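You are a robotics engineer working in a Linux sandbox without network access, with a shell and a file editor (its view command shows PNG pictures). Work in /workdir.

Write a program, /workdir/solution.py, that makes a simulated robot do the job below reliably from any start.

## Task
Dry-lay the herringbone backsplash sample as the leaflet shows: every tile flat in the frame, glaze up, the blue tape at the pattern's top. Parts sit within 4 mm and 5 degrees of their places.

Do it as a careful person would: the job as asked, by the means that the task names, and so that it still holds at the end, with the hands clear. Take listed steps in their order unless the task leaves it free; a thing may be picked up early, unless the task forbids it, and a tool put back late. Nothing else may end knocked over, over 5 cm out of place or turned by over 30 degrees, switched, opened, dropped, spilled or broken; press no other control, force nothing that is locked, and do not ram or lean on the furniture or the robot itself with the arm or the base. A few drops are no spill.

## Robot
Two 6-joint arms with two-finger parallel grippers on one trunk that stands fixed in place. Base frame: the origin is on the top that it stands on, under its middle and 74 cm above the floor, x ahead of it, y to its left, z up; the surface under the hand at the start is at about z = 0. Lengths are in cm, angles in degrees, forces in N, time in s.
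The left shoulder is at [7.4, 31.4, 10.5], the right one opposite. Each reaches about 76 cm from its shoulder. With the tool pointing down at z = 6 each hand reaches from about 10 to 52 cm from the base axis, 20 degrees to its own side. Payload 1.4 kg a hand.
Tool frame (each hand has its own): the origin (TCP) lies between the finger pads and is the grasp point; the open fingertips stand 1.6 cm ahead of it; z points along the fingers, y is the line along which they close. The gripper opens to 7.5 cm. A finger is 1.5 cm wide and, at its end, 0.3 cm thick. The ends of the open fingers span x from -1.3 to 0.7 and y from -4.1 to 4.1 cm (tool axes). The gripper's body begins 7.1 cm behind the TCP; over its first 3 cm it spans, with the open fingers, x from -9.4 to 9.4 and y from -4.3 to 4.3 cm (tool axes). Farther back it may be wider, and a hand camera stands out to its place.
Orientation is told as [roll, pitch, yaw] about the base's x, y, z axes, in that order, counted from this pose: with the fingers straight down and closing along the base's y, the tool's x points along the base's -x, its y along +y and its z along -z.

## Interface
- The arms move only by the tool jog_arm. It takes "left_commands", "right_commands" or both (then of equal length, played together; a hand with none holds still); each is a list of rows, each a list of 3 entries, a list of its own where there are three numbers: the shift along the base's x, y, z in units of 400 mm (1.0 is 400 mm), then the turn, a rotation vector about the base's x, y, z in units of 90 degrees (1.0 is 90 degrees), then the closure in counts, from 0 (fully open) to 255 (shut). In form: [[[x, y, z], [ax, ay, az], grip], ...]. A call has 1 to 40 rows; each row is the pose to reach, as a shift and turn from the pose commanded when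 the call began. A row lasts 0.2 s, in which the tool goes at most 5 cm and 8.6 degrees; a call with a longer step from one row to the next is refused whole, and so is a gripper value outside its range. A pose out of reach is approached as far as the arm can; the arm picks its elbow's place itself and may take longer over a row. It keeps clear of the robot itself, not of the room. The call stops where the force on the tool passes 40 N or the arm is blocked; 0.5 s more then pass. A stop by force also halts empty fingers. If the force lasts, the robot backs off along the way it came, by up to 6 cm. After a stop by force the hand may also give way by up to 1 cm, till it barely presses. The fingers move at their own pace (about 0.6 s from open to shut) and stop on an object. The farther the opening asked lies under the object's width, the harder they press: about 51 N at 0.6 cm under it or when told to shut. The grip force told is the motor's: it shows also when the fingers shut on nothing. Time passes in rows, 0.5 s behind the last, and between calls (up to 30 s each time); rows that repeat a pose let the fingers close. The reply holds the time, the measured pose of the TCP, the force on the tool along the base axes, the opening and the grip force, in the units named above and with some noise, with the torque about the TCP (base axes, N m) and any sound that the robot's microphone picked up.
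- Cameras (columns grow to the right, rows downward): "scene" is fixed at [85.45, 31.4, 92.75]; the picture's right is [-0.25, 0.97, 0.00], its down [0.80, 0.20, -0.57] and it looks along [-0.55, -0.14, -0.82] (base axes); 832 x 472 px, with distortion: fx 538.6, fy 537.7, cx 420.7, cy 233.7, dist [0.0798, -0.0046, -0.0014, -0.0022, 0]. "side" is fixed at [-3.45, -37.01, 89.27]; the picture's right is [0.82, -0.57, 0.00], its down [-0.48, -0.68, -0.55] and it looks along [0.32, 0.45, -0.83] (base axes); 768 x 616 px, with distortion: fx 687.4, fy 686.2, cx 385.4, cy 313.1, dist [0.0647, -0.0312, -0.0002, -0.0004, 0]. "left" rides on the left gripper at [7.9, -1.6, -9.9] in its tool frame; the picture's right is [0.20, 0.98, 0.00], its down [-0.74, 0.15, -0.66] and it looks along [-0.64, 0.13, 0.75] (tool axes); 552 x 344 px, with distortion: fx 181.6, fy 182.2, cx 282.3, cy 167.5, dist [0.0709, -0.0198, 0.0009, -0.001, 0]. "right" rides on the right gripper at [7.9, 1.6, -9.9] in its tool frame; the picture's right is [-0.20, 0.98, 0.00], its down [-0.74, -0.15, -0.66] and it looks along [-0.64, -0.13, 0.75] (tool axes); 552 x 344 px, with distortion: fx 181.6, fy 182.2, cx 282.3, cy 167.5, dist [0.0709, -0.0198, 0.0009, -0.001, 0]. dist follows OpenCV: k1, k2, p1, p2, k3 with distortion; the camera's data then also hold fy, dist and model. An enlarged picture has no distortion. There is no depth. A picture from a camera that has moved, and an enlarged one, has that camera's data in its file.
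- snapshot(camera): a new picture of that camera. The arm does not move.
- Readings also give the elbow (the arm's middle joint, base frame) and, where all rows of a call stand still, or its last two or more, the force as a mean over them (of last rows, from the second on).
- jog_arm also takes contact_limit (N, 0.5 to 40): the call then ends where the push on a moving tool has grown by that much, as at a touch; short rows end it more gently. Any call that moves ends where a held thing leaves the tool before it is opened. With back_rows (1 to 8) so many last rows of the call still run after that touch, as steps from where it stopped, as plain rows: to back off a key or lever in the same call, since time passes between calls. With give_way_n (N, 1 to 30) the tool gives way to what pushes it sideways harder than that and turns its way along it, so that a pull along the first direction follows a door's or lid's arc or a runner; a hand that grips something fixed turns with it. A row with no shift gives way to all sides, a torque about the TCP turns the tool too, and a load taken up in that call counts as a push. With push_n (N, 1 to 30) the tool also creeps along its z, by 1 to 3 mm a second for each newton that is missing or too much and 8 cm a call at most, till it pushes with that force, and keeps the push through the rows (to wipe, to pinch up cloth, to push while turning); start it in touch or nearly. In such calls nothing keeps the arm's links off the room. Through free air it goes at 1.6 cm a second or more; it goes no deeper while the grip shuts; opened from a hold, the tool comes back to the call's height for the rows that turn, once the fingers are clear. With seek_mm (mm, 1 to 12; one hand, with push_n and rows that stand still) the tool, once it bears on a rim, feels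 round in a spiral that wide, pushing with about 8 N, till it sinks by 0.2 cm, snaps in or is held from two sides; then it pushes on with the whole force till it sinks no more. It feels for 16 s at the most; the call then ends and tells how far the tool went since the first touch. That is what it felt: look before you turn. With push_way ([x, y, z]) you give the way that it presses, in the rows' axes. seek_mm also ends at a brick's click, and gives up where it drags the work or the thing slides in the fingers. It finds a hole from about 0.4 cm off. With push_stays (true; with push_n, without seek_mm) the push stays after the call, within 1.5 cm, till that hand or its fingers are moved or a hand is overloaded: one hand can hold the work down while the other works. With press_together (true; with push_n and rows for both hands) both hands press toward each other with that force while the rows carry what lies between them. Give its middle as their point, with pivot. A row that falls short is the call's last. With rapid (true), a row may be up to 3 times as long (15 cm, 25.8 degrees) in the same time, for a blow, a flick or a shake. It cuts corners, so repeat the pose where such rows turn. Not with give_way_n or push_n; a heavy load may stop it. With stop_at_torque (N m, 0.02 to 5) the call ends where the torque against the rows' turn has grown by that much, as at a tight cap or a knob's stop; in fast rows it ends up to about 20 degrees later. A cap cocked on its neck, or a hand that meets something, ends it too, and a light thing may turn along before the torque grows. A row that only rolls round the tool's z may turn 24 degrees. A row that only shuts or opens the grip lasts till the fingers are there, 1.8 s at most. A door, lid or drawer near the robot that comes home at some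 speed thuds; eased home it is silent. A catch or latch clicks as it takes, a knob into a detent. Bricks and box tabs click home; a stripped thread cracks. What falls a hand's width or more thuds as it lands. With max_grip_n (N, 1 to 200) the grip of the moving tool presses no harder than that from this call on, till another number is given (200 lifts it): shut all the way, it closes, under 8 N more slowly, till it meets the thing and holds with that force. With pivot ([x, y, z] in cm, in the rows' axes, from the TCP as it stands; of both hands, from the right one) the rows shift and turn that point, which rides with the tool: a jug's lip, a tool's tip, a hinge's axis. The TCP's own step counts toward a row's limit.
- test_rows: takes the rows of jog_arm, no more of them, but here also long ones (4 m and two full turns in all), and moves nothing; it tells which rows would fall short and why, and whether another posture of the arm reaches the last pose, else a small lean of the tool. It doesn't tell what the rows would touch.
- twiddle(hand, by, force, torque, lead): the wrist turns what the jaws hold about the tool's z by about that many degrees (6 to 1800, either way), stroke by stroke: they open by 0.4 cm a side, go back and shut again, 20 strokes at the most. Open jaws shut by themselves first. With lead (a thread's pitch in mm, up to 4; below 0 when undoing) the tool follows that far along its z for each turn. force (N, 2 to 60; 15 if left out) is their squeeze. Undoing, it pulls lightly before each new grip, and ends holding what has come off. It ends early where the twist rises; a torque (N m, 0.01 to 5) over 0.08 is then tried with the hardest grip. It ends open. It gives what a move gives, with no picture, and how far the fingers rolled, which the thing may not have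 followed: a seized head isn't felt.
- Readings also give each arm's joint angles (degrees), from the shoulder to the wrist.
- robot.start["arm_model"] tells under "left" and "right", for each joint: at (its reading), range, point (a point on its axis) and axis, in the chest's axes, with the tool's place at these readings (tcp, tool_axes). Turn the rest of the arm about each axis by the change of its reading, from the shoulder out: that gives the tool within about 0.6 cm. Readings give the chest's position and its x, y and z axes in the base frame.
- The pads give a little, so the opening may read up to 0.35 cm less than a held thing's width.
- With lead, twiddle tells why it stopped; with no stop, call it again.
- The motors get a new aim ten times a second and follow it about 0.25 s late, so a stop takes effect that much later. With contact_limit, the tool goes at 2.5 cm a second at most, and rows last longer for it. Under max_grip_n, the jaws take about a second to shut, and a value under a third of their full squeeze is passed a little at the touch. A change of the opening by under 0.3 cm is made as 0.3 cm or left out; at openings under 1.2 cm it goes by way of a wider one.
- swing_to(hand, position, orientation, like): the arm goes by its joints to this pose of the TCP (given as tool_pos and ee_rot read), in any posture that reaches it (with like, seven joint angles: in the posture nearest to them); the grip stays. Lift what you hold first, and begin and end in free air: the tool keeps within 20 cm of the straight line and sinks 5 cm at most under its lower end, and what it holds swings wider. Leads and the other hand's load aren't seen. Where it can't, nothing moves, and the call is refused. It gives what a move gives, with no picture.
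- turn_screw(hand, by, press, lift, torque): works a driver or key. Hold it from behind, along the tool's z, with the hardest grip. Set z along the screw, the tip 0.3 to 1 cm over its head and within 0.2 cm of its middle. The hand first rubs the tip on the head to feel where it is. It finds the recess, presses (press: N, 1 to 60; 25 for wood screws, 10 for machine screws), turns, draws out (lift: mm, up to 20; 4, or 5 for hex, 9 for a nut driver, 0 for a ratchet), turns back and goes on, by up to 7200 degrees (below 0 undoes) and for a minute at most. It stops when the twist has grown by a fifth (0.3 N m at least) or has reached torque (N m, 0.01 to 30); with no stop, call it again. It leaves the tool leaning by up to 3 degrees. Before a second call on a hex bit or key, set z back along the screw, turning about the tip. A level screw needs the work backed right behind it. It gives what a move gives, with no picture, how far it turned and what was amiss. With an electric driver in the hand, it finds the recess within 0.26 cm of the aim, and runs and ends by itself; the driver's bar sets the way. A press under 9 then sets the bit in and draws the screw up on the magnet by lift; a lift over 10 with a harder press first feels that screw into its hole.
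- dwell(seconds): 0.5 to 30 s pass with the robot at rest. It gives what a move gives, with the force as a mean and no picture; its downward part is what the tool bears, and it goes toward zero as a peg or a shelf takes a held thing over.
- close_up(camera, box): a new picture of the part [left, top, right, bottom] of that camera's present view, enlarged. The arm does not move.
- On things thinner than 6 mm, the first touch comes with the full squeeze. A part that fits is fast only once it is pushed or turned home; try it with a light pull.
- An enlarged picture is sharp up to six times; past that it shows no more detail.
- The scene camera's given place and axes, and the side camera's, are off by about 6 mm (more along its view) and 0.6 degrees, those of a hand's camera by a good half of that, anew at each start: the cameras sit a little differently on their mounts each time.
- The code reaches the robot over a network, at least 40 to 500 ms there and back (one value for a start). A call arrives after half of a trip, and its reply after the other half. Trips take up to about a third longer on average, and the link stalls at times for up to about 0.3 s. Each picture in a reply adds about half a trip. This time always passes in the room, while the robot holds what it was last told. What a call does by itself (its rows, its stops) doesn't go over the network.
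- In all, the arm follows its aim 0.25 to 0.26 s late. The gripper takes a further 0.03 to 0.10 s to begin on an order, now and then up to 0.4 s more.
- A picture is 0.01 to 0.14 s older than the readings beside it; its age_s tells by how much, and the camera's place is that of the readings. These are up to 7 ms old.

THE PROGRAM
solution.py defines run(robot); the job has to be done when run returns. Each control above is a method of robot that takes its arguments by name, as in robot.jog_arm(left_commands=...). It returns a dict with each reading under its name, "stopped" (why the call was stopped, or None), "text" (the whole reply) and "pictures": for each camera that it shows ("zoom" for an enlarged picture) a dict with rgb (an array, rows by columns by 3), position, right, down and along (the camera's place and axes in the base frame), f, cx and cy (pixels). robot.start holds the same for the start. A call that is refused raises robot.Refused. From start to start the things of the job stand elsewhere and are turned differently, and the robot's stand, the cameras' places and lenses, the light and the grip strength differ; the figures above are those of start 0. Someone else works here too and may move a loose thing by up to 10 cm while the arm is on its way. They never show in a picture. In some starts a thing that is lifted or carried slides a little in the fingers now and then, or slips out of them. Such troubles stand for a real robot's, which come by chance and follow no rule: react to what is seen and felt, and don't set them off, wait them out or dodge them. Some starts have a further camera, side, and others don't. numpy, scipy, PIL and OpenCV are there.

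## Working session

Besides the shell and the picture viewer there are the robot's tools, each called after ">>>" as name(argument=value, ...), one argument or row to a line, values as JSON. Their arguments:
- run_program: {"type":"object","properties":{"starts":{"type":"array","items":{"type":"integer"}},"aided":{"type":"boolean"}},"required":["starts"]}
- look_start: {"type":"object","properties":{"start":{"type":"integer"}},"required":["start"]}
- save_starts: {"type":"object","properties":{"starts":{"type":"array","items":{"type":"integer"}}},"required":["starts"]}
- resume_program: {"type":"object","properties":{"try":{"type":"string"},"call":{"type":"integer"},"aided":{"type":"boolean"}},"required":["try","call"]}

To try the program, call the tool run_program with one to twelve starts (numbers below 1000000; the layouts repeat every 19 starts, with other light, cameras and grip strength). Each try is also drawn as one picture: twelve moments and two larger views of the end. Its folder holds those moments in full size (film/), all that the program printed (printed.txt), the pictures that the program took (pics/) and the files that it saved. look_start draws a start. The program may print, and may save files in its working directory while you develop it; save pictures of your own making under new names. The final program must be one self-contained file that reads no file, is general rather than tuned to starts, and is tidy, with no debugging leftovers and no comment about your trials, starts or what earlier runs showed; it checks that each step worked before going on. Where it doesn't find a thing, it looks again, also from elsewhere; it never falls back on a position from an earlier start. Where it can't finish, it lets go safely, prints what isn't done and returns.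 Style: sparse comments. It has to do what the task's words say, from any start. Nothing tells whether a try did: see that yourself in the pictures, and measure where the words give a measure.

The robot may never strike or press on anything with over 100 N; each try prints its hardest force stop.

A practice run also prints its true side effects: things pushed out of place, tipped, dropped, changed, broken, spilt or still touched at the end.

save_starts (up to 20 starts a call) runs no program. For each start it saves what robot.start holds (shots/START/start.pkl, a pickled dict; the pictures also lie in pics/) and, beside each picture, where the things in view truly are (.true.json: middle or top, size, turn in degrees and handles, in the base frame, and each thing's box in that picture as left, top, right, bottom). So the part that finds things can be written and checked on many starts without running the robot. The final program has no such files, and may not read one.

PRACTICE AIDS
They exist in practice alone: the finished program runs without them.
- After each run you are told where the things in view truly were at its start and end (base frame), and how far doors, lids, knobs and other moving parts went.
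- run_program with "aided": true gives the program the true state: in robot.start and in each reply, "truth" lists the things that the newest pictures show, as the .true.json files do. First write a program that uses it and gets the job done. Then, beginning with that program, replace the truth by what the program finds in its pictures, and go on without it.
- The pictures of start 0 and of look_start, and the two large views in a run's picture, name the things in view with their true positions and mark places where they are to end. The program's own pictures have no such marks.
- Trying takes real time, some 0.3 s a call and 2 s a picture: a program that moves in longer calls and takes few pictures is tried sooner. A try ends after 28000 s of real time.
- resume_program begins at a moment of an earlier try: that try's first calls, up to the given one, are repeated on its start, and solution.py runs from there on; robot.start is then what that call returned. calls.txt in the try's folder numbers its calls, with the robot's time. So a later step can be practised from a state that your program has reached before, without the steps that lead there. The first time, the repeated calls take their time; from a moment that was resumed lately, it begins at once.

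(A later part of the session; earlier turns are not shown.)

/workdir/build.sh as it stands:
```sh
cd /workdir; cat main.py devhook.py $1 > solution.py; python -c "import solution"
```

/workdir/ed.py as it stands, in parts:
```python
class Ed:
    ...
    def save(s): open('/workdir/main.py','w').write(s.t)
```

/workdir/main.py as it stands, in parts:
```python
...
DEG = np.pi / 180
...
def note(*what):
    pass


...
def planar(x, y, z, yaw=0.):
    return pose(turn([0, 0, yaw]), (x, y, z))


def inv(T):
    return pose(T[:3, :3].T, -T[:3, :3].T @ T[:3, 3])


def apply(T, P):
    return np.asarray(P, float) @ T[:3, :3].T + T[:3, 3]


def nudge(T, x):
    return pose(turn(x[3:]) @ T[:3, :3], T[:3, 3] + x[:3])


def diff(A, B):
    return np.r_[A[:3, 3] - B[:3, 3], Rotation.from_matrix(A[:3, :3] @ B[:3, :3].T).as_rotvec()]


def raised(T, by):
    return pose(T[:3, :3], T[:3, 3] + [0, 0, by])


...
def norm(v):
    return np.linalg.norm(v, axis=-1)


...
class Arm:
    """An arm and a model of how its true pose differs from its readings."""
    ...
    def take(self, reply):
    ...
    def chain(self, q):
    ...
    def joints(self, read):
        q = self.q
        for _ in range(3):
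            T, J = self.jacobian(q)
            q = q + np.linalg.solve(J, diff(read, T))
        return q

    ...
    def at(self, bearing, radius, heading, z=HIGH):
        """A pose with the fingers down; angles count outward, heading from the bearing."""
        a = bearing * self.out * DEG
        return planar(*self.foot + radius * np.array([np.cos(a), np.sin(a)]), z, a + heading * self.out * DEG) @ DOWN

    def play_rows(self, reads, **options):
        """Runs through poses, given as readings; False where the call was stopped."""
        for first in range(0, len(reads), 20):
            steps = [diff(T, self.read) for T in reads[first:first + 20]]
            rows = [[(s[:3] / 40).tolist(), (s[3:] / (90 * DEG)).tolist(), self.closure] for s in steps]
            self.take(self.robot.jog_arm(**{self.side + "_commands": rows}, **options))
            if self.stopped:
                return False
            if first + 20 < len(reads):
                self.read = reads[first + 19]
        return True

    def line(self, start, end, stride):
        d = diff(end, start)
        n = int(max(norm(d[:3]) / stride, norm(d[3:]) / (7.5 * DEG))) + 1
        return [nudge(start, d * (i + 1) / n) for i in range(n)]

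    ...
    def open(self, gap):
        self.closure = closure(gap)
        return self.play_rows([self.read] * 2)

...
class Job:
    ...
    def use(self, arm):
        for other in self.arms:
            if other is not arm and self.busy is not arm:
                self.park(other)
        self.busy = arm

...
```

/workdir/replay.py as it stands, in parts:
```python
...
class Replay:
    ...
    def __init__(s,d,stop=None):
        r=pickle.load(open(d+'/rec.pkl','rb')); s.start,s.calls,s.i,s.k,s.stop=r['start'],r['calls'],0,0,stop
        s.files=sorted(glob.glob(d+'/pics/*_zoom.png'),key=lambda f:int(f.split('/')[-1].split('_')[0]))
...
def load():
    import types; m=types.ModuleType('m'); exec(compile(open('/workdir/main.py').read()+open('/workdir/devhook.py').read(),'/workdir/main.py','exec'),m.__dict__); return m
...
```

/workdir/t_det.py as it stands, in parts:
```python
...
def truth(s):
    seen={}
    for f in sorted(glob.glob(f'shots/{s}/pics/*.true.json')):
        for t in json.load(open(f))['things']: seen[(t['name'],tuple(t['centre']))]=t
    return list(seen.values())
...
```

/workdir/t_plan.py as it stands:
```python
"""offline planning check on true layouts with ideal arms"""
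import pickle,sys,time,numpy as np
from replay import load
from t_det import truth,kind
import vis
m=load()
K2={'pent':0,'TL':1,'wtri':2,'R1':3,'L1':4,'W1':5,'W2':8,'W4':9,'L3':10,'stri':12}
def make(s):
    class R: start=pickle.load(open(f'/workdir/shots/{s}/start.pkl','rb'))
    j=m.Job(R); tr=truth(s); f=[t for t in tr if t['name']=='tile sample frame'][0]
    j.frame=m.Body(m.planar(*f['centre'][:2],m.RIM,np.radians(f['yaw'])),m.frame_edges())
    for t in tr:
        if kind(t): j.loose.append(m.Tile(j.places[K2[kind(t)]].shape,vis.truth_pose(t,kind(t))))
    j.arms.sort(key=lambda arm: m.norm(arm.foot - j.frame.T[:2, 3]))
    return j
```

View /workdir/viz/z.png

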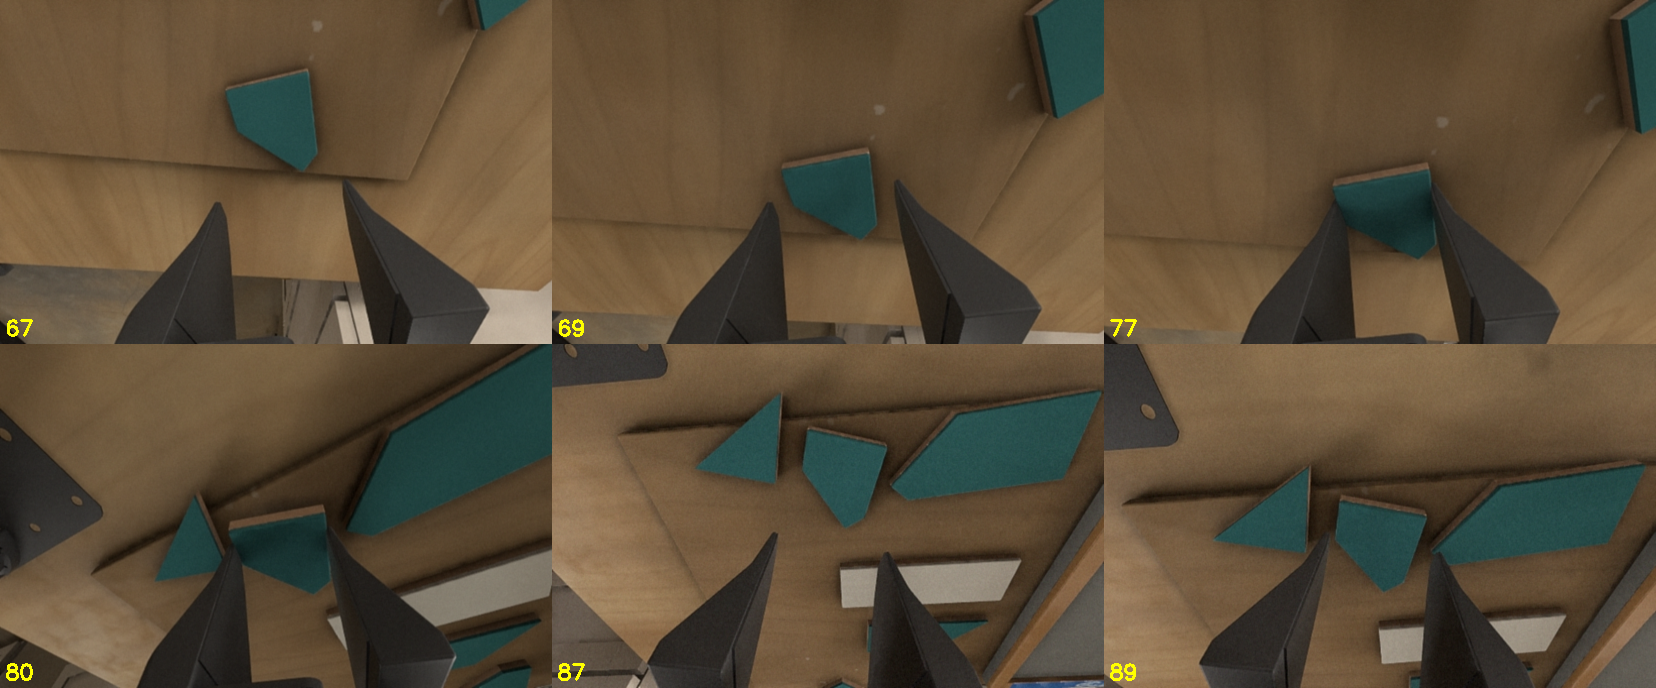

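```bash
cd /workdir && cat > t_fric.py <<'EOF'
import pickle,sys,numpy as np
from replay import load
import matplotlib; matplotlib.use('Agg'); import matplotlib.pyplot as plt
m=load(); D=m.DEG
r=pickle.load(open(sys.argv[1]+'/rec.pkl','rb')); side=sys.argv[2]
class R: start=r['start']
a=m.Arm(R,side); cmd=a.read.copy(); rows=[]; qc=a.q.copy()
for i,(n,k,o) in enumerate(r['calls']):
    if n!='jog_arm' or side+'_commands' not in k: continue
    s=k[side+'_commands'][-1]
    cmd=m.nudge(cmd,np.r_[np.array(s[0])*40,np.array(s[1])*90*D])
    q0=a.q; a.take(o); qc0=qc; qc=a.joints(cmd)
    fl=[x for x in o if 'reach' in x]
    if fl: print(i+1,fl)
    rows.append((i+1,*(qc-a.q)/D,*(a.q-q0)/D,*(qc-qc0)/D,*m.diff(cmd,a.read)[:3],*a.force))
X=np.array(rows); np.save('viz/fr.npy',X)
for x in X[(X[:,0]>int(sys.argv[3]))&(X[:,0]<int(sys.argv[4]))]: print(int(x[0]),'lag',x[1:7],'moved',x[7:13],'xyz',x[19:22],x[22:])
fig,ax=plt.subplots(2,3,figsize=(15,8))
for j in range(6):
    b=ax.flat[j]; b.scatter(np.arcsinh(X[:,7+j]/.05),X[:,1+j],s=8,c=X[:,0]); b.grid(); b.set_title(str(j))
plt.tight_layout(); plt.savefig('viz/z.png',dpi=80)
EOF
python t_fric.py runs/012_start8 left 430 490
```

```text
Traceback (most recent call last):
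  File "/workdir/t_fric.py", line 3, in <module>
    import matplotlib; matplotlib.use('Agg'); import matplotlib.pyplot as plt
    ^^^^^^^^^^^^^^^^^
ModuleNotFoundError: No module named 'matplotlib'
```

View /workdir/viz/z.png

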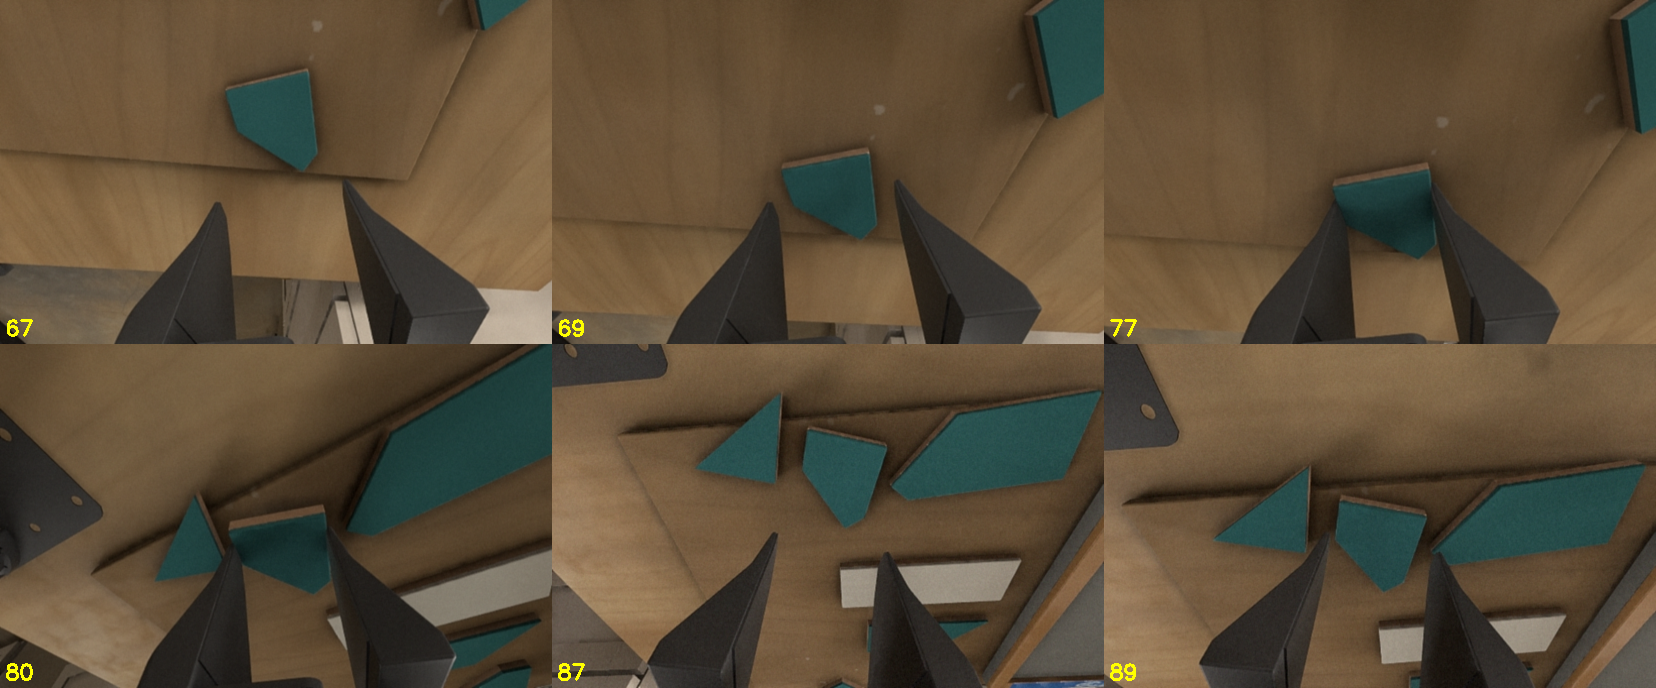

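```bash
cd /workdir && cat > plot.py <<'EOF'
import cv2,numpy as np
def scat(panels,path='/workdir/viz/z.png',w=400,h=280,c=3):
    ims=[]
    for title,x,y in panels:
        im=np.full((h,w,3),255,np.uint8); x0,x1,y0,y1=x.min(),x.max(),np.percentile(y,.5),np.percentile(y,99.5)
        f=lambda a,b:(int(10+(a-x0)/(x1-x0+1e-9)*(w-20)),int(h-10-(b-y0)/(y1-y0+1e-9)*(h-35)))
        cv2.line(im,f(0,y0),f(0,y1),(200,200,200)); cv2.line(im,f(x0,0),f(x1,0),(200,200,200))
        for i,(a,b) in enumerate(zip(x,y)): cv2.circle(im,f(a,b),2,(int(255*i/len(x)),0,int(255-255*i/len(x))),-1)
        cv2.putText(im,f'{title} x {x0:.2f}..{x1:.2f} y {y0:.2f}..{y1:.2f}',(5,15),0,.45,(0,0,0)); ims.append(im)
    while len(ims)%c: ims.append(ims[0]*0)
    cv2.imwrite(path,np.vstack([np.hstack(ims[i:i+c]) for i in range(0,len(ims),c)]))
EOF
sed -i '/matplotlib/d; /^fig,ax/,$d' t_fric.py; cat >> t_fric.py <<'EOF'
from plot import scat
scat([(str(j),np.arcsinh(X[:,7+j]/.05),X[:,1+j]) for j in range(6)])
EOF
python t_fric.py runs/012_start8 left 430 490
```

```text
431 lag [ 0.21 -0.33 -0.11  0.21  0.17  0.04] moved [-1.84 -4.52 -2.79  7.55 -0.36 -1.63] xyz [-0.02 -0.02  0.16] [ 0.4  0.8 -0.8]
433 lag [ 0.13 -0.19  0.37  0.1   0.22 -0.13] moved [ 39.01  50.89 -70.58  14.65   0.05  -6.2 ] xyz [-0.1   0.13  0.01] [-2.2  2.5 -1.5]
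435 lag [ 0.06 -0.76  1.38 -0.72 -0.02 -0.05] moved [ 0.44  6.27 -1.43 -0.1   0.2   0.05] xyz [-0.11  0.12 -0.01] [-1.7  4.1 -1.4]
437 lag [ 0.18 -0.83  1.18 -0.81  0.15  0.  ] moved [-0.02 -0.69  2.7  -1.99 -0.45  0.08] xyz [-0.1  -0.01  0.11] [ 2.5 -4.   1.4]
438 lag [ 0.15 -0.75  0.9  -0.71  0.26 -0.01] moved [ 0.16 -0.19  0.17 -0.25  0.07  0.05] xyz [-0.03 -0.04  0.17] [ 0.2 -0.7 -0.5]
439 lag [ 0.16 -0.59  0.49 -0.49  0.41  0.03] moved [-0.04 -0.09  0.12 -0.12 -0.05 -0.04] xyz [ 0.03 -0.06  0.22] [ 0.   0.7 -0.2]
440 lag [-0.02 -0.22  0.12 -0.19  0.04 -0.1 ] moved [ 0.19 -0.25  2.57 -2.61  0.52  0.18] xyz [ 0.05 -0.04  0.1 ] [ 1.8 -3.3  0.9]
441 lag [-0.06  0.03 -0.01  0.05 -0.29 -0.18] moved [-0.13  0.12 -0.26  0.05 -0.05 -0.03] xyz [-0.03  0.01 -0.03] [-0.6  0.1 -0.4]
442 lag [ 0.06 -0.01  0.11  0.04 -0.09 -0.22] moved [-0.17  0.28 -0.24  0.26 -0.52 -0.06] xyz [-0.07  0.02 -0.04] [-0.3  0.3  0.5]
443 lag [ 0.08  0.04 -0.03  0.12  0.06 -0.25] moved [ 0.1  -0.08  0.25 -0.09  0.05  0.  ] xyz [-0.03  0.02 -0.  ] [ 0.3 -0.2  0.2]
444 lag [ 0.02 -0.35  0.52 -0.25  0.04 -0.01] moved [ 0.05  0.39 -0.54  0.37  0.02 -0.24] xyz [-0.03  0.06  0.05] [ 2.3 -4.3  2.1]
446 lag [ 0.1  -0.31 -0.03  0.39 -0.    0.07] moved [-0.12  0.33 -5.81  5.34  0.04 -0.12] xyz [-0.13  0.08  0.26] [-2.5  4.3 -3.1]
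447 lag [ 0.01  0.21 -0.52  0.52 -0.1   0.  ] moved [ -6.2  -12.84  24.01 -11.43   0.22  60.5 ] xyz [-0.03 -0.02  0.1 ] [-0.3 -0.3  0.2]
449 lag [-0.04  0.01 -0.1   0.27 -0.05 -0.04] moved [-0.01  1.14  1.62 -2.67 -0.05 -0.01] xyz [-0.02  0.07  0.05] [ 0.1 -0.5 -0.5]
450 lag [-0.09  0.1  -0.39  0.33 -0.09 -0.09] moved [ 0.05 -0.09  0.29 -0.06  0.03  0.05] xyz [ 0.06 -0.    0.1 ] [ 1.  -2.8  0.5]
451 lag [-0.04  0.36 -0.79  0.7  -0.1  -0.04] moved [-0.11 -1.01 -5.2   5.98  0.02 -0.11] xyz [ 0.01 -0.02  0.11] [ 2.1 -2.9  1.2]
452 lag [-0.03 -0.29 -0.2   0.24 -0.01  0.09] moved [ 0.22 -0.3  -4.84  5.73 -0.01  0.41] xyz [0.   0.02 0.28] [-0.1  0.4 -0.2]
454 lag [-0.02 -0.19  0.51 -0.48  0.08 -0.16] moved [ 0.15  0.62  6.48 -7.67 -0.01  0.15] xyz [ 0.03  0.04 -0.1 ] [ 0.6 -0.6  1.5]
456 lag [ 0.08 -0.12  0.12 -0.14  0.22  0.04] moved [-0.11  0.31  1.76 -2.   -0.04 -0.41] xyz [ 0.01 -0.    0.01] [ 0.2 -0.4  0.5]
457 lag [ 0.1   0.09 -0.33  0.22  0.31  0.17] moved [ 0.07 -0.14  0.08 -0.02  0.05  0.07] xyz [ 0.03 -0.04  0.07] [-1.7  3.2 -0.8]
458 lag [ 0.15 -0.06  0.11 -0.09  0.36  0.33] moved [-0.02  0.72  1.02 -1.61  0.04 -0.02] xyz [-0.02 -0.01 -0.02] [ 3.1 -4.1  1.1]
459 lag [ 0.12 -0.17  0.35 -0.3   0.11  0.01] moved [ 0.08 -0.02  0.19 -0.08  0.3   0.49] xyz [-0.05 -0.01 -0.04] [ 2.8 -4.   1.4]
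460 lag [ 0.08 -0.27  0.5  -0.46 -0.13 -0.31] moved [ 0.   -0.03  0.09 -0.06 -0.    0.  ] xyz [-0.07 -0.02 -0.04] [ 1.8 -0.4  1.1]
461 lag [ 0.06 -0.36  0.46 -0.43 -0.03 -0.11] moved [-0.02  0.    0.19 -0.19 -0.35 -0.53] xyz [-0.04 -0.02  0.04] [0.4 0.4 0.3]
462 lag [ 0.01 -0.17  0.07 -0.01 -0.04 -0.16] moved [ 0.05 -0.19  0.38 -0.42  0.01  0.05] xyz [-0.02  0.01  0.09] [-0.8  1.6  0.1]
464 lag [ 0.01 -0.58 -0.03  0.5  -0.04 -0.16] moved [-0.05 -0.31 -4.42  4.73  0.   -0.05] xyz [-0.09  0.12  0.43] [ 0.5  0.8 -2.1]
465 lag [ 0.08 -0.12 -0.2   0.25 -0.02 -0.12] moved [-0.22 -1.04  2.69 -1.65  0.   -0.02] xyz [-0.05 -0.02  0.17] [-0.8 -2.2 -0.8]
467 lag [ 0.   -0.06 -0.18  0.23  0.05 -0.01] moved [ 0.06  0.94  2.07 -3.01  0.   -0.04] xyz [0.01 0.01 0.12] [ 0.5 -1.3 -0.8]
468 lag [-0.02 -0.07 -0.19  0.25  0.05 -0.03] moved [ 0.02  0.01  0.   -0.02 -0.    0.02] xyz [0.02 0.02 0.13] [ 0.  -1.3 -0.3]
469 lag [ 0.11 -0.2  -0.51  0.62  0.1  -0.  ] moved [-0.19 -0.63 -5.27  5.98 -0.05 -0.09] xyz [-0.05 -0.    0.36] [-0.5 -0.3 -0.8]
470 lag [ 0.15 -0.31 -0.26  0.48  0.23  0.56] moved [ 0.15 -0.73 -5.02  5.74  0.   -0.05] xyz [-0.1   0.02  0.32] [ 1.3 -0.4 -0.9]
472 lag [ 0.19 -0.34  0.5  -0.26  0.37  0.31] moved [ 0.16  1.08  6.42 -7.48 -0.01  0.56] xyz [-0.08  0.04  0.01] [1.  0.8 2.1]
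474 lag [ 0.06 -0.09  0.12 -0.01  0.09 -0.02] moved [ 0.21  0.03  1.8  -1.93  0.41  0.12] xyz [-0.04  0.03  0.01] [ 2.6 -4.4  1.2]
475 lag [ 0.01 -0.25  0.27  0.13 -0.19 -0.35] moved [-0.07  0.79  1.36 -2.16 -0.    0.03] xyz [-0.12  0.12  0.08] [-0.3 -0.1  0.8]
476 lag [ 0.09 -0.61  0.51 -0.02  0.01 -0.15] moved [-0.12  0.2  -0.09  0.29 -0.46 -0.53] xyz [-0.13  0.11  0.21] [-0.4 -1.3  0.6]
477 lag [ 0.13 -0.16 -0.44  0.55  0.22  0.01] moved [ 0.04 -0.81  1.18 -0.72 -0.02  0.04] xyz [-0.02 -0.01  0.3 ] [ 0.8 -2.5 -0.1]
478 lag [ 0.02 -0.2   0.13  0.21  0.03  0.12] moved [ 0.14  0.5  -1.52  0.91  0.41  0.05] xyz [-0.08  0.1   0.1 ] [-1.1  2.9  0.1]
479 lag [ 0.11 -0.19  0.07  0.31  0.11  0.2 ] moved [-0.08 -0.01  0.07 -0.11 -0.08 -0.09] xyz [-0.12  0.09  0.12] [-1.7  2.8 -0.3]
481 lag [ 0.03 -0.23 -0.66  0.95  0.08  0.22] moved [ 0.03 -0.59 -3.93  4.66  0.04 -0.07] xyz [-0.05  0.06  0.46] [ 0.2 -1.  -3.1]
482 lag [ 0.   -0.33 -0.07  0.22 -0.18  0.1 ] moved [-28.19 -35.52  44.82  -8.66   0.88  40.68] xyz [-0.05 -0.03  0.19] [ 0.1  0.2 -1. ]
484 lag [-0.02 -0.31 -0.08  0.36 -0.37  0.  ] moved [-0.16  0.54  2.21 -3.01 -0.19 -0.07] xyz [-0.12 -0.05  0.19] [-0.3 -0.4  0.2]
486 lag [ 0.02 -0.07 -0.28  0.46 -0.46 -0.04] moved [-0.08  0.43  1.76 -2.16 -0.09 -0.08] xyz [-0.1  -0.11  0.18] [ 0.  -0.5  1. ]
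488 lag [ 0.04 -0.3  -0.14  0.39 -0.3  -0.12] moved [-0.02  0.23 -0.14  0.07 -0.16  0.08] xyz [-0.11 -0.06  0.21] [-1.6  0.3 -0.1]
489 lag [ 0.16 -0.44 -0.24  0.46 -0.14  0.2 ] moved [ 2.78 -2.4  -4.3   6.83 -0.18  2.58] xyz [-0.1  -0.07  0.3 ] [ 0.4 -0.2 -1.3]
```

View /workdir/viz/z.png

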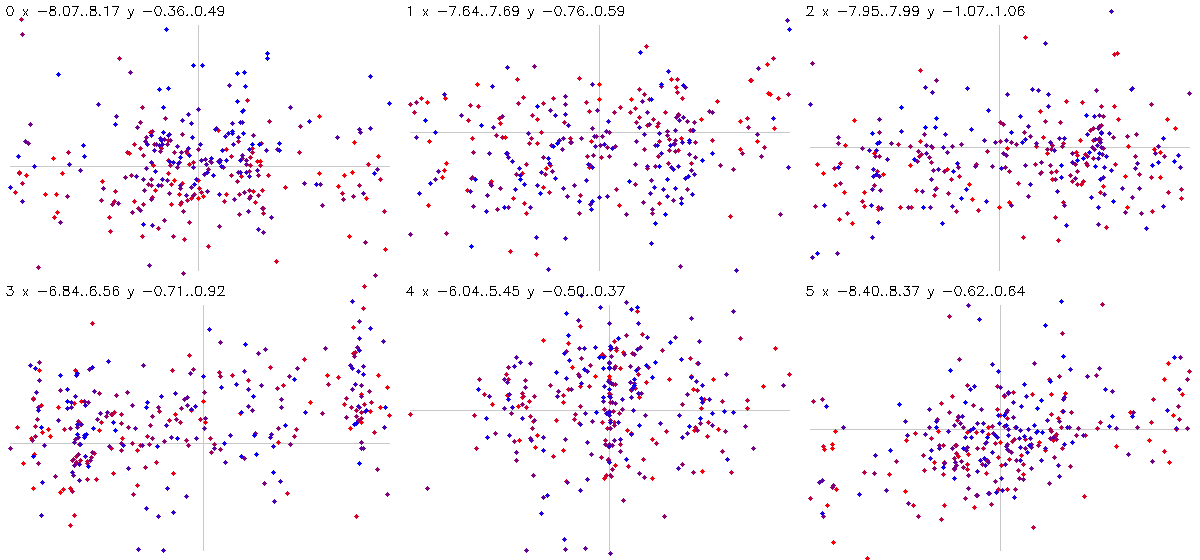

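```bash
cd /workdir && cat > x1.py <<'EOF'
def _run(robot):
    job=Job(robot); a=job.arms[0]; rng=np.random.default_rng(0)
    cmd=a.read.copy()
    def go(T,n=1,hold=1):
        nonlocal cmd
        d=diff(T,cmd); k=max(n,int(max(norm(d[:3])/4,norm(d[3:])/(7*DEG)))+1)
        rows=[[(d[:3]*f/40).tolist(),(d[3:]*f/(90*DEG)).tolist(),0] for f in list(np.arange(1,k+1)/k)+[1]*hold]
        a.take(robot.jog_arm(left_commands=rows)); cmd=T
        return diff(a.read,T)*[10,10,10,57,57,57]
    for stop in [(-20,30,0),(-30,42,30)]:
        T0=a.at(*stop,8)
        note('far',go(T0))
        for k in range(4): note('  hold',go(T0))
        for i in range(8):
            d=np.r_[rng.normal(size=3)*.1,0,0,0]
            if i%2: d[2]-=1
            T=nudge(T0,d); note('step',diff(T,cmd)[:3]*10); note('   ',go(T,3 if i%2 else 1))
            for k in range(3): note('  hold',go(T,1,1 if k<2 else 8))
EOF
sh build.sh x1.py
```

```text
(no output)
```

>>> run_program(
  starts=[8],
)

```text
start 8: the program ran to its end; ended at 102 s after 74 calls; force stops 0; side effects: none; picture: runs/013_start8/film.png
truly, at the start (base frame, cm): tile sample frame middle [31.9, 15.8, 2.1], turned -91.0 degrees; white triangle tile middle [25.8, 52.0, 1.4], turned -17.0 degrees; teal triangle tile middle [49.5, 52.0, 1.4], turned 53.0 degrees; teal cut tile middle [35.1, -25.3, 1.4], turned 141.0 degrees; white cut tile middle [36.4, 38.8, 1.4], turned -91.0 degrees; teal cut tile middle [35.5, -6.2, 1.4], turned -91.0 degrees; teal cut tile middle [43.5, -3.9, 1.4], turned -91.0 degrees; white whole tile middle [28.4, 39.1, 1.4], turned -91.0 degrees; teal cut tile middle [20.4, 37.9, 1.4], turned -91.0 degrees; teal cut tile middle [47.6, -14.5, 1.4], turned -175.0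 degrees; white whole tile middle [27.5, -7.4, 1.4], turned -91.0 degrees; teal cut tile middle [19.5, -5.3, 1.4], turned -91.0 degrees; white cut tile middle [44.4, 36.2, 1.4], turned -91.0 degrees; teal triangle tile middle [22.1, -24.1, 1.4], turned -173.0 degrees; teal triangle tile middle [35.6, 55.2, 1.4], turned 156.0 degrees; tile parts board middle [31.9, 15.8, 0.5], turned -91.0 degrees
truly, at the end (base frame, cm): tile sample frame middle [31.9, 15.8, 2.1], turned -91.0 degrees; white triangle tile middle [25.8, 52.0, 1.4], turned -17.0 degrees; teal triangle tile middle [49.5, 52.0, 1.4], turned 53.0 degrees; teal cut tile middle [35.1, -25.3, 1.4], turned 141.0 degrees; white cut tile middle [36.4, 38.8, 1.4], turned -91.0 degrees; teal cut tile middle [35.5, -6.2, 1.4], turned -91.0 degrees; teal cut tile middle [43.5, -3.9, 1.4], turned -91.0 degrees; white whole tile middle [28.4, 39.1, 1.4], turned -91.0 degrees; teal cut tile middle [20.4, 37.9, 1.4], turned -91.0 degrees; teal cut tile middle [47.6, -14.5, 1.4], turned -175.0 degrees; white whole tile middle [27.5, -7.4, 1.4], turned -91.0 degrees; teal cut tile middle [19.5, -5.3, 1.4], turned -91.0 degrees; white cut tile middle [44.4, 36.2, 1.4], turned -91.0 degrees; teal triangle tile middle [22.1, -24.1, 1.4], turned -173.0 degrees; teal triangle tile middle [35.6, 55.2, 1.4], turned 156.0 degrees; tile parts board middle [31.9, 15.8, 0.5], turned -91.0 degrees
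```

```bash
cd /workdir && cat $(ls -d runs/* | tail -1)/log.txt
```

```text
1 far [-0.31  0.51 -0.6   0.    0.    0.1 ]
2   hold [-0.51  0.51 -0.9   0.    0.    0.1 ]
3   hold [-0.51  0.51 -0.9   0.    0.    0.1 ]
4   hold [-0.51  0.51 -0.9   0.    0.    0.1 ]
5   hold [-0.51  0.51 -0.9   0.    0.    0.1 ]
5 step [ 0.13 -0.13  0.64]
6     [ 0.17  0.04 -0.34 -0.03 -0.09 -0.  ]
7   hold [ 0.27 -0.06 -0.44 -0.03 -0.09 -0.  ]
8   hold [ 0.27 -0.06 -0.34 -0.03 -0.09 -0.  ]
9   hold [ 0.37 -0.06 -0.34 -0.03 -0.09 -0.  ]
9 step [ -0.02  -0.4  -10.28]
10     [-0.01  0.74  0.34 -0.03 -0.09  0.1 ]
11   hold [-0.01  0.74  0.24 -0.03 -0.09  0.1 ]
12   hold [-0.11  0.84  0.24  0.    0.    0.1 ]
13   hold [-0.11  0.84  0.14  0.    0.    0.1 ]
13 step [1.2  1.48 8.93]
14     [-0.31  0.16 -2.1   0.    0.    0.2 ]
15   hold [-0.31  0.16 -2.1   0.    0.    0.2 ]
16   hold [-0.31  0.16 -2.    0.    0.    0.2 ]
17   hold [-0.21  0.16 -1.9   0.    0.    0.2 ]
17 step [-2.57 -1.57 -9.25]
18     [-0.24 -0.07 -0.14  0.    0.    0.  ]
19   hold [-0.24 -0.07 -0.24  0.    0.    0.  ]
20   hold [-0.34 -0.07 -0.24  0.    0.    0.  ]
21   hold [-0.34 -0.07 -0.24  0.    0.    0.  ]
21 step [-1.06  0.4   8.71]
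22     [ 0.62  0.22 -1.85 -0.03 -0.09 -0.  ]
23   hold [ 0.62  0.22 -1.85 -0.03 -0.09 -0.  ]
24   hold [ 0.62  0.22 -1.85 -0.03 -0.09 -0.  ]
25   hold [ 0.62  0.22 -1.75 -0.03 -0.09 -0.  ]
25 step [ 1.59 -0.33 -9.07]
26     [-0.68  0.15 -0.58  0.    0.    0.  ]
27   hold [-0.68  0.15 -0.68  0.    0.    0.  ]
28   hold [-0.78  0.15 -0.68  0.    0.    0.  ]
29   hold [-0.78  0.15 -0.68  0.    0.    0.  ]
29 step [ 1.14  1.59 10.19]
30     [-0.22 -0.64 -1.87 -0.03 -0.09  0.2 ]
31   hold [-0.12 -0.64 -1.77 -0.03 -0.09  0.2 ]
32   hold [-0.12 -0.64 -1.77 -0.03 -0.09  0.2 ]
33   hold [-0.02 -0.64 -1.67 -0.03 -0.09  0.2 ]
33 step [ 0.95 -1.71 -9.52]
34     [ 0.33 -0.13  0.25 -0.03 -0.09  0.1 ]
35   hold [ 0.33 -0.13  0.25 -0.03 -0.09  0.1 ]
36   hold [ 0.33 -0.13  0.15 -0.03 -0.09  0.1 ]
37   hold [ 0.23 -0.03  0.15 -0.03 -0.09  0.1 ]
38 far [-0.53  0.8   0.   -0.2  -0.1  -0.1 ]
39   hold [-0.73  1.2  -0.7  -0.1   0.   -0.1 ]
40   hold [-0.73  1.2  -0.7  -0.1   0.   -0.1 ]
41   hold [-0.73  1.2  -0.7  -0.1   0.   -0.1 ]
42   hold [-0.73  1.2  -0.7  -0.1   0.   -0.1 ]
42 step [ 0.9   0.09 -0.74]
43     [-0.53  1.11 -0.46 -0.1   0.    0.  ]
44   hold [-0.53  1.11 -0.46 -0.1   0.    0.  ]
45   hold [-0.53  1.11 -0.46 -0.1   0.    0.  ]
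46   hold [-0.43  1.01 -0.46 -0.1   0.    0.  ]
46 step [-1.83 -0.55 -9.04]
47     [-0.61  0.86 -0.72  0.    0.2  -0.1 ]
48   hold [-0.51  0.86 -0.52 -0.1   0.1  -0.1 ]
49   hold [-0.51  0.86 -0.52 -0.1   0.1  -0.1 ]
50   hold [-0.51  0.86 -0.52 -0.1   0.1  -0.1 ]
50 step [-0.09  0.25  9.62]
51     [-0.02  0.11  0.16 -0.2  -0.1  -0.1 ]
52   hold [ 0.08  0.11  0.16 -0.2  -0.1  -0.1 ]
53   hold [ 0.08  0.01  0.16 -0.2  -0.1  -0.1 ]
54   hold [ 0.08  0.01  0.16 -0.2  -0.1  -0.1 ]
54 step [ 1.55  0.42 -9.49]
55     [-0.27 -0.01  0.34 -0.1   0.1   0.  ]
56   hold [-0.37 -0.01  0.14 -0.1   0.1   0.  ]
57   hold [-0.37 -0.01  0.14 -0.1   0.1   0.  ]
58   hold [-0.37 -0.01  0.14 -0.1   0.1   0.  ]
58 step [-1.19 -0.34 10.43]
59     [ 0.22  0.03 -1.18 -0.1   0.    0.  ]
60   hold [ 0.02 -0.07 -1.38 -0.1   0.1   0.  ]
61   hold [ 0.02 -0.07 -1.38 -0.1   0.1   0.  ]
62   hold [ 0.02 -0.07 -1.28 -0.1   0.    0.  ]
62 step [ 2.15 -1.13 -9.27]
63     [-0.42  0.36  0.69 -0.2  -0.1  -0.  ]
64   hold [-0.42  0.36  0.69 -0.1  -0.1  -0.  ]
65   hold [-0.42  0.36  0.69 -0.1   0.    0.  ]
66   hold [-0.42  0.36  0.59 -0.1   0.    0.  ]
66 step [-0.15  2.04  8.75]
67     [-0.58 -0.28 -2.56 -0.1   0.1   0.1 ]
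68   hold [-0.58 -0.28 -2.46 -0.1   0.1   0.1 ]
69   hold [-0.48 -0.28 -2.46 -0.1   0.1   0.1 ]
70   hold [-0.48 -0.28 -2.36 -0.1  -0.    0.1 ]
70 step [-1.66  0.68 -8.3 ]
71     [-0.22 -0.26 -0.76 -0.    0.1   0.1 ]
72   hold [-0.32 -0.26 -0.76 -0.    0.1   0.1 ]
73   hold [-0.32 -0.26 -0.76 -0.    0.1   0.1 ]
74   hold [-0.32 -0.16 -0.76 -0.    0.1   0.1 ]
cpu 0
```

```bash
cd /workdir && cat > x1.py <<'EOF'
def _run(robot):
    job=Job(robot); a=job.arms[0]; rng=np.random.default_rng(0)
    cmd=a.read.copy()
    def play(Ts):
        nonlocal cmd
        rows=[[(d[:3]/40).tolist(),(d[3:]/(90*DEG)).tolist(),0] for d in [diff(T,cmd) for T in Ts]]
        a.take(robot.jog_arm(left_commands=rows)); cmd=Ts[-1]
        return diff(a.read,cmd)*[10,10,10,57,57,57]
    for stop in [(-20,25,0),(-30,42,30)]:
        T0=a.at(*stop,7)
        play(a.line(cmd,T0,4))
        for mode,(n,amp) in enumerate([(1,1),(3,1),(2,.6)]):
            E=[];F=[]
            for i in range(6):
                T=nudge(T0,np.r_[rng.normal(size=3)*.07,rng.normal(size=3)*.003])
                B=a.chain(a.joints(raised(T,.6*amp))+np.array([.7,0,0,0,1.2,1.2])*DEG*amp)[0]
                e=play(a.line(cmd,B,4)+[B]+[nudge(B,diff(T,B)*(k+1)/n) for k in range(n)]+[T])
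                f=play([raised(T,-.8*(k+1)/3) for k in (0,1,2,2)])
                E.append(e);F.append(f)
            note(stop,n,amp,'mean',np.mean(E,0),'sd',np.std(E,0)); note('      down change',np.mean(np.array(F)-E,0),'sd',np.std(F,0))
EOF
sh build.sh x1.py
```

```text
(no output)
```

>>> run_program(
  starts=[8,10],
)

```text
start 8: the program ran to its end; ended at 112 s after 74 calls; force stops 0; side effects: none; picture: runs/014_start8/film.png
truly, at the start (base frame, cm): tile sample frame middle [31.9, 15.8, 2.1], turned -91.0 degrees; white triangle tile middle [25.8, 52.0, 1.4], turned -17.0 degrees; teal triangle tile middle [49.5, 52.0, 1.4], turned 53.0 degrees; teal cut tile middle [35.1, -25.3, 1.4], turned 141.0 degrees; white cut tile middle [36.4, 38.8, 1.4], turned -91.0 degrees; teal cut tile middle [35.5, -6.2, 1.4], turned -91.0 degrees; teal cut tile middle [43.5, -3.9, 1.4], turned -91.0 degrees; white whole tile middle [28.4, 39.1, 1.4], turned -91.0 degrees; teal cut tile middle [20.4, 37.9, 1.4], turned -91.0 degrees; teal cut tile middle [47.6, -14.5, 1.4], turned -175.0 degrees; white whole tile middle [27.5, -7.4, 1.4], turned -91.0 degrees; teal cut tile middle [19.5, -5.3, 1.4], turned -91.0 degrees; white cut tile middle [44.4, 36.2, 1.4], turned -91.0 degrees; teal triangle tile middle [22.1, -24.1, 1.4], turned -173.0 degrees; teal triangle tile middle [35.6, 55.2, 1.4], turned 156.0 degrees; tile parts board middle [31.9, 15.8, 0.5], turned -91.0 degrees
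truly, at the end (base frame, cm): tile sample frame middle [31.9, 15.8, 2.1], turned -91.0 degrees; white triangle tile middle [25.8, 52.0, 1.4], turned -17.0 degrees; teal triangle tile middle [49.5, 52.0, 1.4], turned 53.0 degrees; teal cut tile middle [35.1, -25.3, 1.4], turned 141.0 degrees; white cut tile middle [36.4, 38.8, 1.4], turned -91.0 degrees; teal cut tile middle [35.5, -6.2, 1.4], turned -91.0 degrees; teal cut tile middle [43.5, -3.9, 1.4], turned -91.0 degrees; white whole tile middle [28.4, 39.1, 1.4], turned -91.0 degrees; teal cut tile middle [20.4, 37.9, 1.4], turned -91.0 degrees; teal cut tile middle [47.6, -14.5, 1.4], turned -175.0 degrees; white whole tile middle [27.5, -7.4, 1.4], turned -91.0 degrees; teal cut tile middle [19.5, -5.3, 1.4], turned -91.0 degrees; white cut tile middle [44.4, 36.2, 1.4], turned -91.0 degrees; teal triangle tile middle [22.1, -24.1, 1.4], turned -173.0 degrees; teal triangle tile middle [35.6, 55.2, 1.4], turned 156.0 degrees; tile parts board middle [31.9, 15.8, 0.5], turned -91.0 degrees

start 10: the program ran to its end; ended at 117 s after 74 calls; force stops 0; side effects: none; picture: runs/014_start10/film.png
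truly, at the start (base frame, cm): tile sample frame middle [29.5, 19.5, 2.1], turned -90.0 degrees; white triangle tile middle [18.3, 54.7, 1.4], turned 141.0 degrees; teal triangle tile middle [46.0, 54.6, 1.4], turned 50.0 degrees; teal cut tile middle [36.7, -21.4, 1.4], turned -73.0 degrees; white cut tile middle [33.5, 42.7, 1.4], turned -90.0 degrees; teal cut tile middle [33.5, -2.4, 1.4], turned -90.0 degrees; teal cut tile middle [41.5, 0.1, 1.4], turned -90.0 degrees; white whole tile middle [25.5, 42.7, 1.4], turned -90.0 degrees; teal cut tile middle [17.5, 41.4, 1.4], turned -90.0 degrees; teal cut tile middle [47.7, -11.0, 1.4], turned 43.0 degrees; white whole tile middle [25.5, -3.7, 1.4], turned -90.0 degrees; teal cut tile middle [14.4, -2.1, 1.4], turned 95.0 degrees; white cut tile middle [41.5, 40.2, 1.4], turned -90.0 degrees; teal triangle tile middle [13.8, -16.0, 1.4], turned -60.0 degrees; teal triangle tile middle [36.6, 60.1, 1.4], turned 6.0 degrees; tile parts board middle [29.5, 19.5, 0.5], turned -90.0 degrees
truly, at the end (base frame, cm): tile sample frame middle [29.5, 19.5, 2.1], turned -90.0 degrees; white triangle tile middle [18.3, 54.7, 1.4], turned 141.0 degrees; teal triangle tile middle [46.0, 54.6, 1.4], turned 50.0 degrees; teal cut tile middle [36.7, -21.4, 1.4], turned -73.0 degrees; white cut tile middle [33.5, 42.7, 1.4], turned -90.0 degrees; teal cut tile middle [33.5, -2.4, 1.4], turned -90.0 degrees; teal cut tile middle [41.5, 0.1, 1.4], turned -90.0 degrees; white whole tile middle [25.5, 42.7, 1.4], turned -90.0 degrees; teal cut tile middle [17.5, 41.4, 1.4], turned -90.0 degrees; teal cut tile middle [47.7, -11.0, 1.4], turned 43.0 degrees; white whole tile middle [25.5, -3.7, 1.4], turned -90.0 degrees;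 teal cut tile middle [14.4, -2.1, 1.4], turned 95.0 degrees; white cut tile middle [41.5, 40.2, 1.4], turned -90.0 degrees; teal triangle tile middle [13.8, -16.0, 1.4], turned -60.0 degrees; teal triangle tile middle [36.6, 60.1, 1.4], turned 6.0 degrees; tile parts board middle [29.5, 19.5, 0.5], turned -90.0 degrees
```

```bash
cd /workdir && for d in $(ls -d runs/* | tail -2); do cat $d/log.txt; done
```

```text
13 (-20, 25, 0) 1 1 mean [ 0.11  0.04  0.27  0.09 -0.09  0.1 ] sd [0.13 0.42 0.41 0.18 0.06 0.1 ]
13       down change [ 0.02  0.27  0.65 -0.02  0.08  0.03] sd [0.12 0.29 0.21 0.13 0.04 0.16]
25 (-20, 25, 0) 3 1 mean [ 0.1   0.31  0.64  0.17 -0.02  0.04] sd [0.25 0.18 0.33 0.12 0.07 0.12]
25       down change [-0.02 -0.02  0.02  0.01  0.03 -0.03] sd [0.26 0.32 0.3  0.12 0.11 0.11]
37 (-20, 25, 0) 2 0.6 mean [-0.03  0.05  0.55  0.06 -0.    0.1 ] sd [0.24 0.2  0.44 0.11 0.12 0.13]
37       down change [-0.05  0.3   0.5  -0.02  0.01  0.03] sd [0.26 0.24 0.3  0.15 0.15 0.15]
50 (-30, 42, 30) 1 1 mean [-0.49  0.1   0.62  0.05  0.09 -0.  ] sd [0.34 0.25 0.61 0.06 0.11 0.07]
50       down change [-0.08  0.13 -0.7   0.05  0.07  0.02] sd [0.17 0.17 0.41 0.09 0.09 0.07]
62 (-30, 42, 30) 3 1 mean [ 0.13  0.12  0.24  0.17 -0.01  0.08] sd [0.31 0.16 0.56 0.15 0.11 0.08]
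62       down change [-0.13  0.18 -0.43  0.07  0.1   0.03] sd [0.25 0.22 0.22 0.12 0.1  0.12]
74 (-30, 42, 30) 2 0.6 mean [-0.27  0.18  0.17  0.16 -0.06  0.13] sd [0.22 0.29 0.86 0.06 0.1  0.1 ]
74       down change [-0.08  0.2  -0.67  0.05  0.07 -0.02] sd [0.51 0.15 0.49 0.07 0.06 0.11]
cpu 0
13 (-20, 25, 0) 1 1 mean [-0.44 -0.24  0.11  0.11  0.03  0.15] sd [0.6  0.51 0.63 0.06 0.14 0.09]
13       down change [-0.    0.38  0.17 -0.01 -0.02  0.02] sd [0.65 0.47 0.32 0.07 0.14 0.11]
25 (-20, 25, 0) 3 1 mean [-0.16  0.03  0.13  0.26  0.09  0.07] sd [0.65 0.49 0.62 0.12 0.13 0.05]
25       down change [-0.08  0.28  0.35 -0.11 -0.05  0.03] sd [0.23 0.37 0.29 0.14 0.17 0.04]
37 (-20, 25, 0) 2 0.6 mean [-0.15  0.3  -0.21  0.12  0.05  0.11] sd [0.22 0.4  0.26 0.09 0.07 0.07]
37       down change [-0.2  -0.03  0.8   0.03 -0.06 -0.03] sd [0.27 0.28 0.53 0.11 0.05 0.06]
50 (-30, 42, 30) 1 1 mean [-0.44 -0.18  0.09  0.14  0.04  0.05] sd [0.23 0.56 0.6  0.11 0.1  0.08]
50       down change [-0.28  0.28 -0.25 -0.02 -0.    0.03] sd [0.31 0.47 0.41 0.08 0.12 0.08]
62 (-30, 42, 30) 3 1 mean [-0.42 -0.02 -0.49  0.14  0.02  0.11] sd [0.34 0.29 0.62 0.11 0.04 0.11]
62       down change [ 0.17  0.23  0.1   0.02 -0.   -0.  ] sd [0.28 0.25 0.41 0.1  0.1  0.11]
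74 (-30, 42, 30) 2 0.6 mean [-0.4   0.28 -0.08  0.14  0.1   0.2 ] sd [0.54 0.36 0.4  0.1  0.09 0.17]
74       down change [-0.23  0.17  0.07  0.08  0.07 -0.03] sd [0.2  0.18 0.74 0.11 0.06 0.15]
cpu 0
```

```bash
cd /workdir && ls runs/012_start8 && head -c 700 shots/0/pics/*scene.true.json; echo; cat > t_tilt.py <<'EOF'
from t_plan import *
for s in range(19):
    j=make(s); tr=truth(s); b=[t for t in tr if 'board' in t['name']][0]
    B=m.planar(*b['centre'][:2],0,np.radians(b['yaw']))
    for t in j.loose:
        i=[p.shape for p in j.places].index(t.shape)
        tilt=np.degrees(np.arccos(min(1,t.T[2,2])))
        arm=min(j.arms,key=lambda a:m.norm(a.foot-t.T[:2,3]))
        tips=m.apply(t.T@t.shape.pinch,[(x,k*t.shape.width/2,0) for x in (-.7,.7) for k in (-1,1)])
        room=j.room(tips,t).min(); gap=j.room(m.apply(t.T,t.shape.edges[:,:3]),t).min()
        if tilt>3 or t.T[2,3]<1.6 or room<1.2 or gap<.3:
            P=m.apply(m.inv(B)@t.T,t.shape.outline-[0,0,1])
            print(s,i,f'tilt {tilt:.0f} z {t.T[2,3]:.1f} r {m.norm(arm.foot-t.T[:2,3]):.0f} room {room:.1f} gap {gap:.1f} xy',t.T[:2,3].round(0),'bottom in board axes',P.round(1).tolist() if tilt>3 else '')
EOF
python t_tilt.py
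```

```text
calls.txt
film
film.png
log.txt
pics
printed.txt
rec.pkl
solution.py
{"time_s": 0.0, "things": [{"name": "tile sample frame", "centre": [29.5, 19.5, 2.1], "size": [25.0, 28.5, 2.3], "yaw": -90.0, "tilt": 0, "foot_top_z": [0.9, 3.2], "box": [343, 184, 501, 333]}, {"name": "white triangle tile", "centre": [23.1, 60.5, 1.4], "size": [4.7, 4.7, 1.0], "yaw": -31.0, "tilt": 0, "foot_top_z": [0.9, 1.9], "box": [636, 262, 658, 287]}, {"name": "teal triangle tile", "centre": [48.9, 53.1, 0.9], "size": [7.1, 3.6, 1.0], "yaw": -140.0, "tilt": 18, "foot_top_z": [-0.8, 2.5], "box": [582, 366, 613, 406]}, {"name": "teal cut tile", "centre": [35.3, -20.6, 1.4], "size": [6.1, 4.8, 1.0], "yaw": 140.0, "tilt": 0, "foot_top_z": [0.9, 1.9], "box": [205, 224, 238, 254]}, {"name":
0 1 tilt 0 z 1.4 r 49 room 10.5 gap 9.4 xy [49. 54.] bottom in board axes 
1 1 tilt 0 z 1.4 r 51 room 8.4 gap 7.3 xy [53. 49.] bottom in board axes 
2 1 tilt 0 z 1.4 r 48 room 11.0 gap 9.7 xy [48. 52.] bottom in board axes 
2 1 tilt 0 z 1.0 r 18 room 15.2 gap 12.8 xy [ -2. -14.] bottom in board axes 
3 2 tilt 0 z 1.0 r 14 room 11.4 gap 9.1 xy [ 8. 44.] bottom in board axes Traceback (most recent call last):
  File "/workdir/t_tilt.py", line 3, in <module>
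    j=make(s); tr=truth(s); b=[t for t in tr if 'board' in t['name']][0]
                              ~~~~~~~~~~~~~~~~~~~~~~~~~~~~~~~~~~~~~~~^^^
IndexError: list index out of range
```

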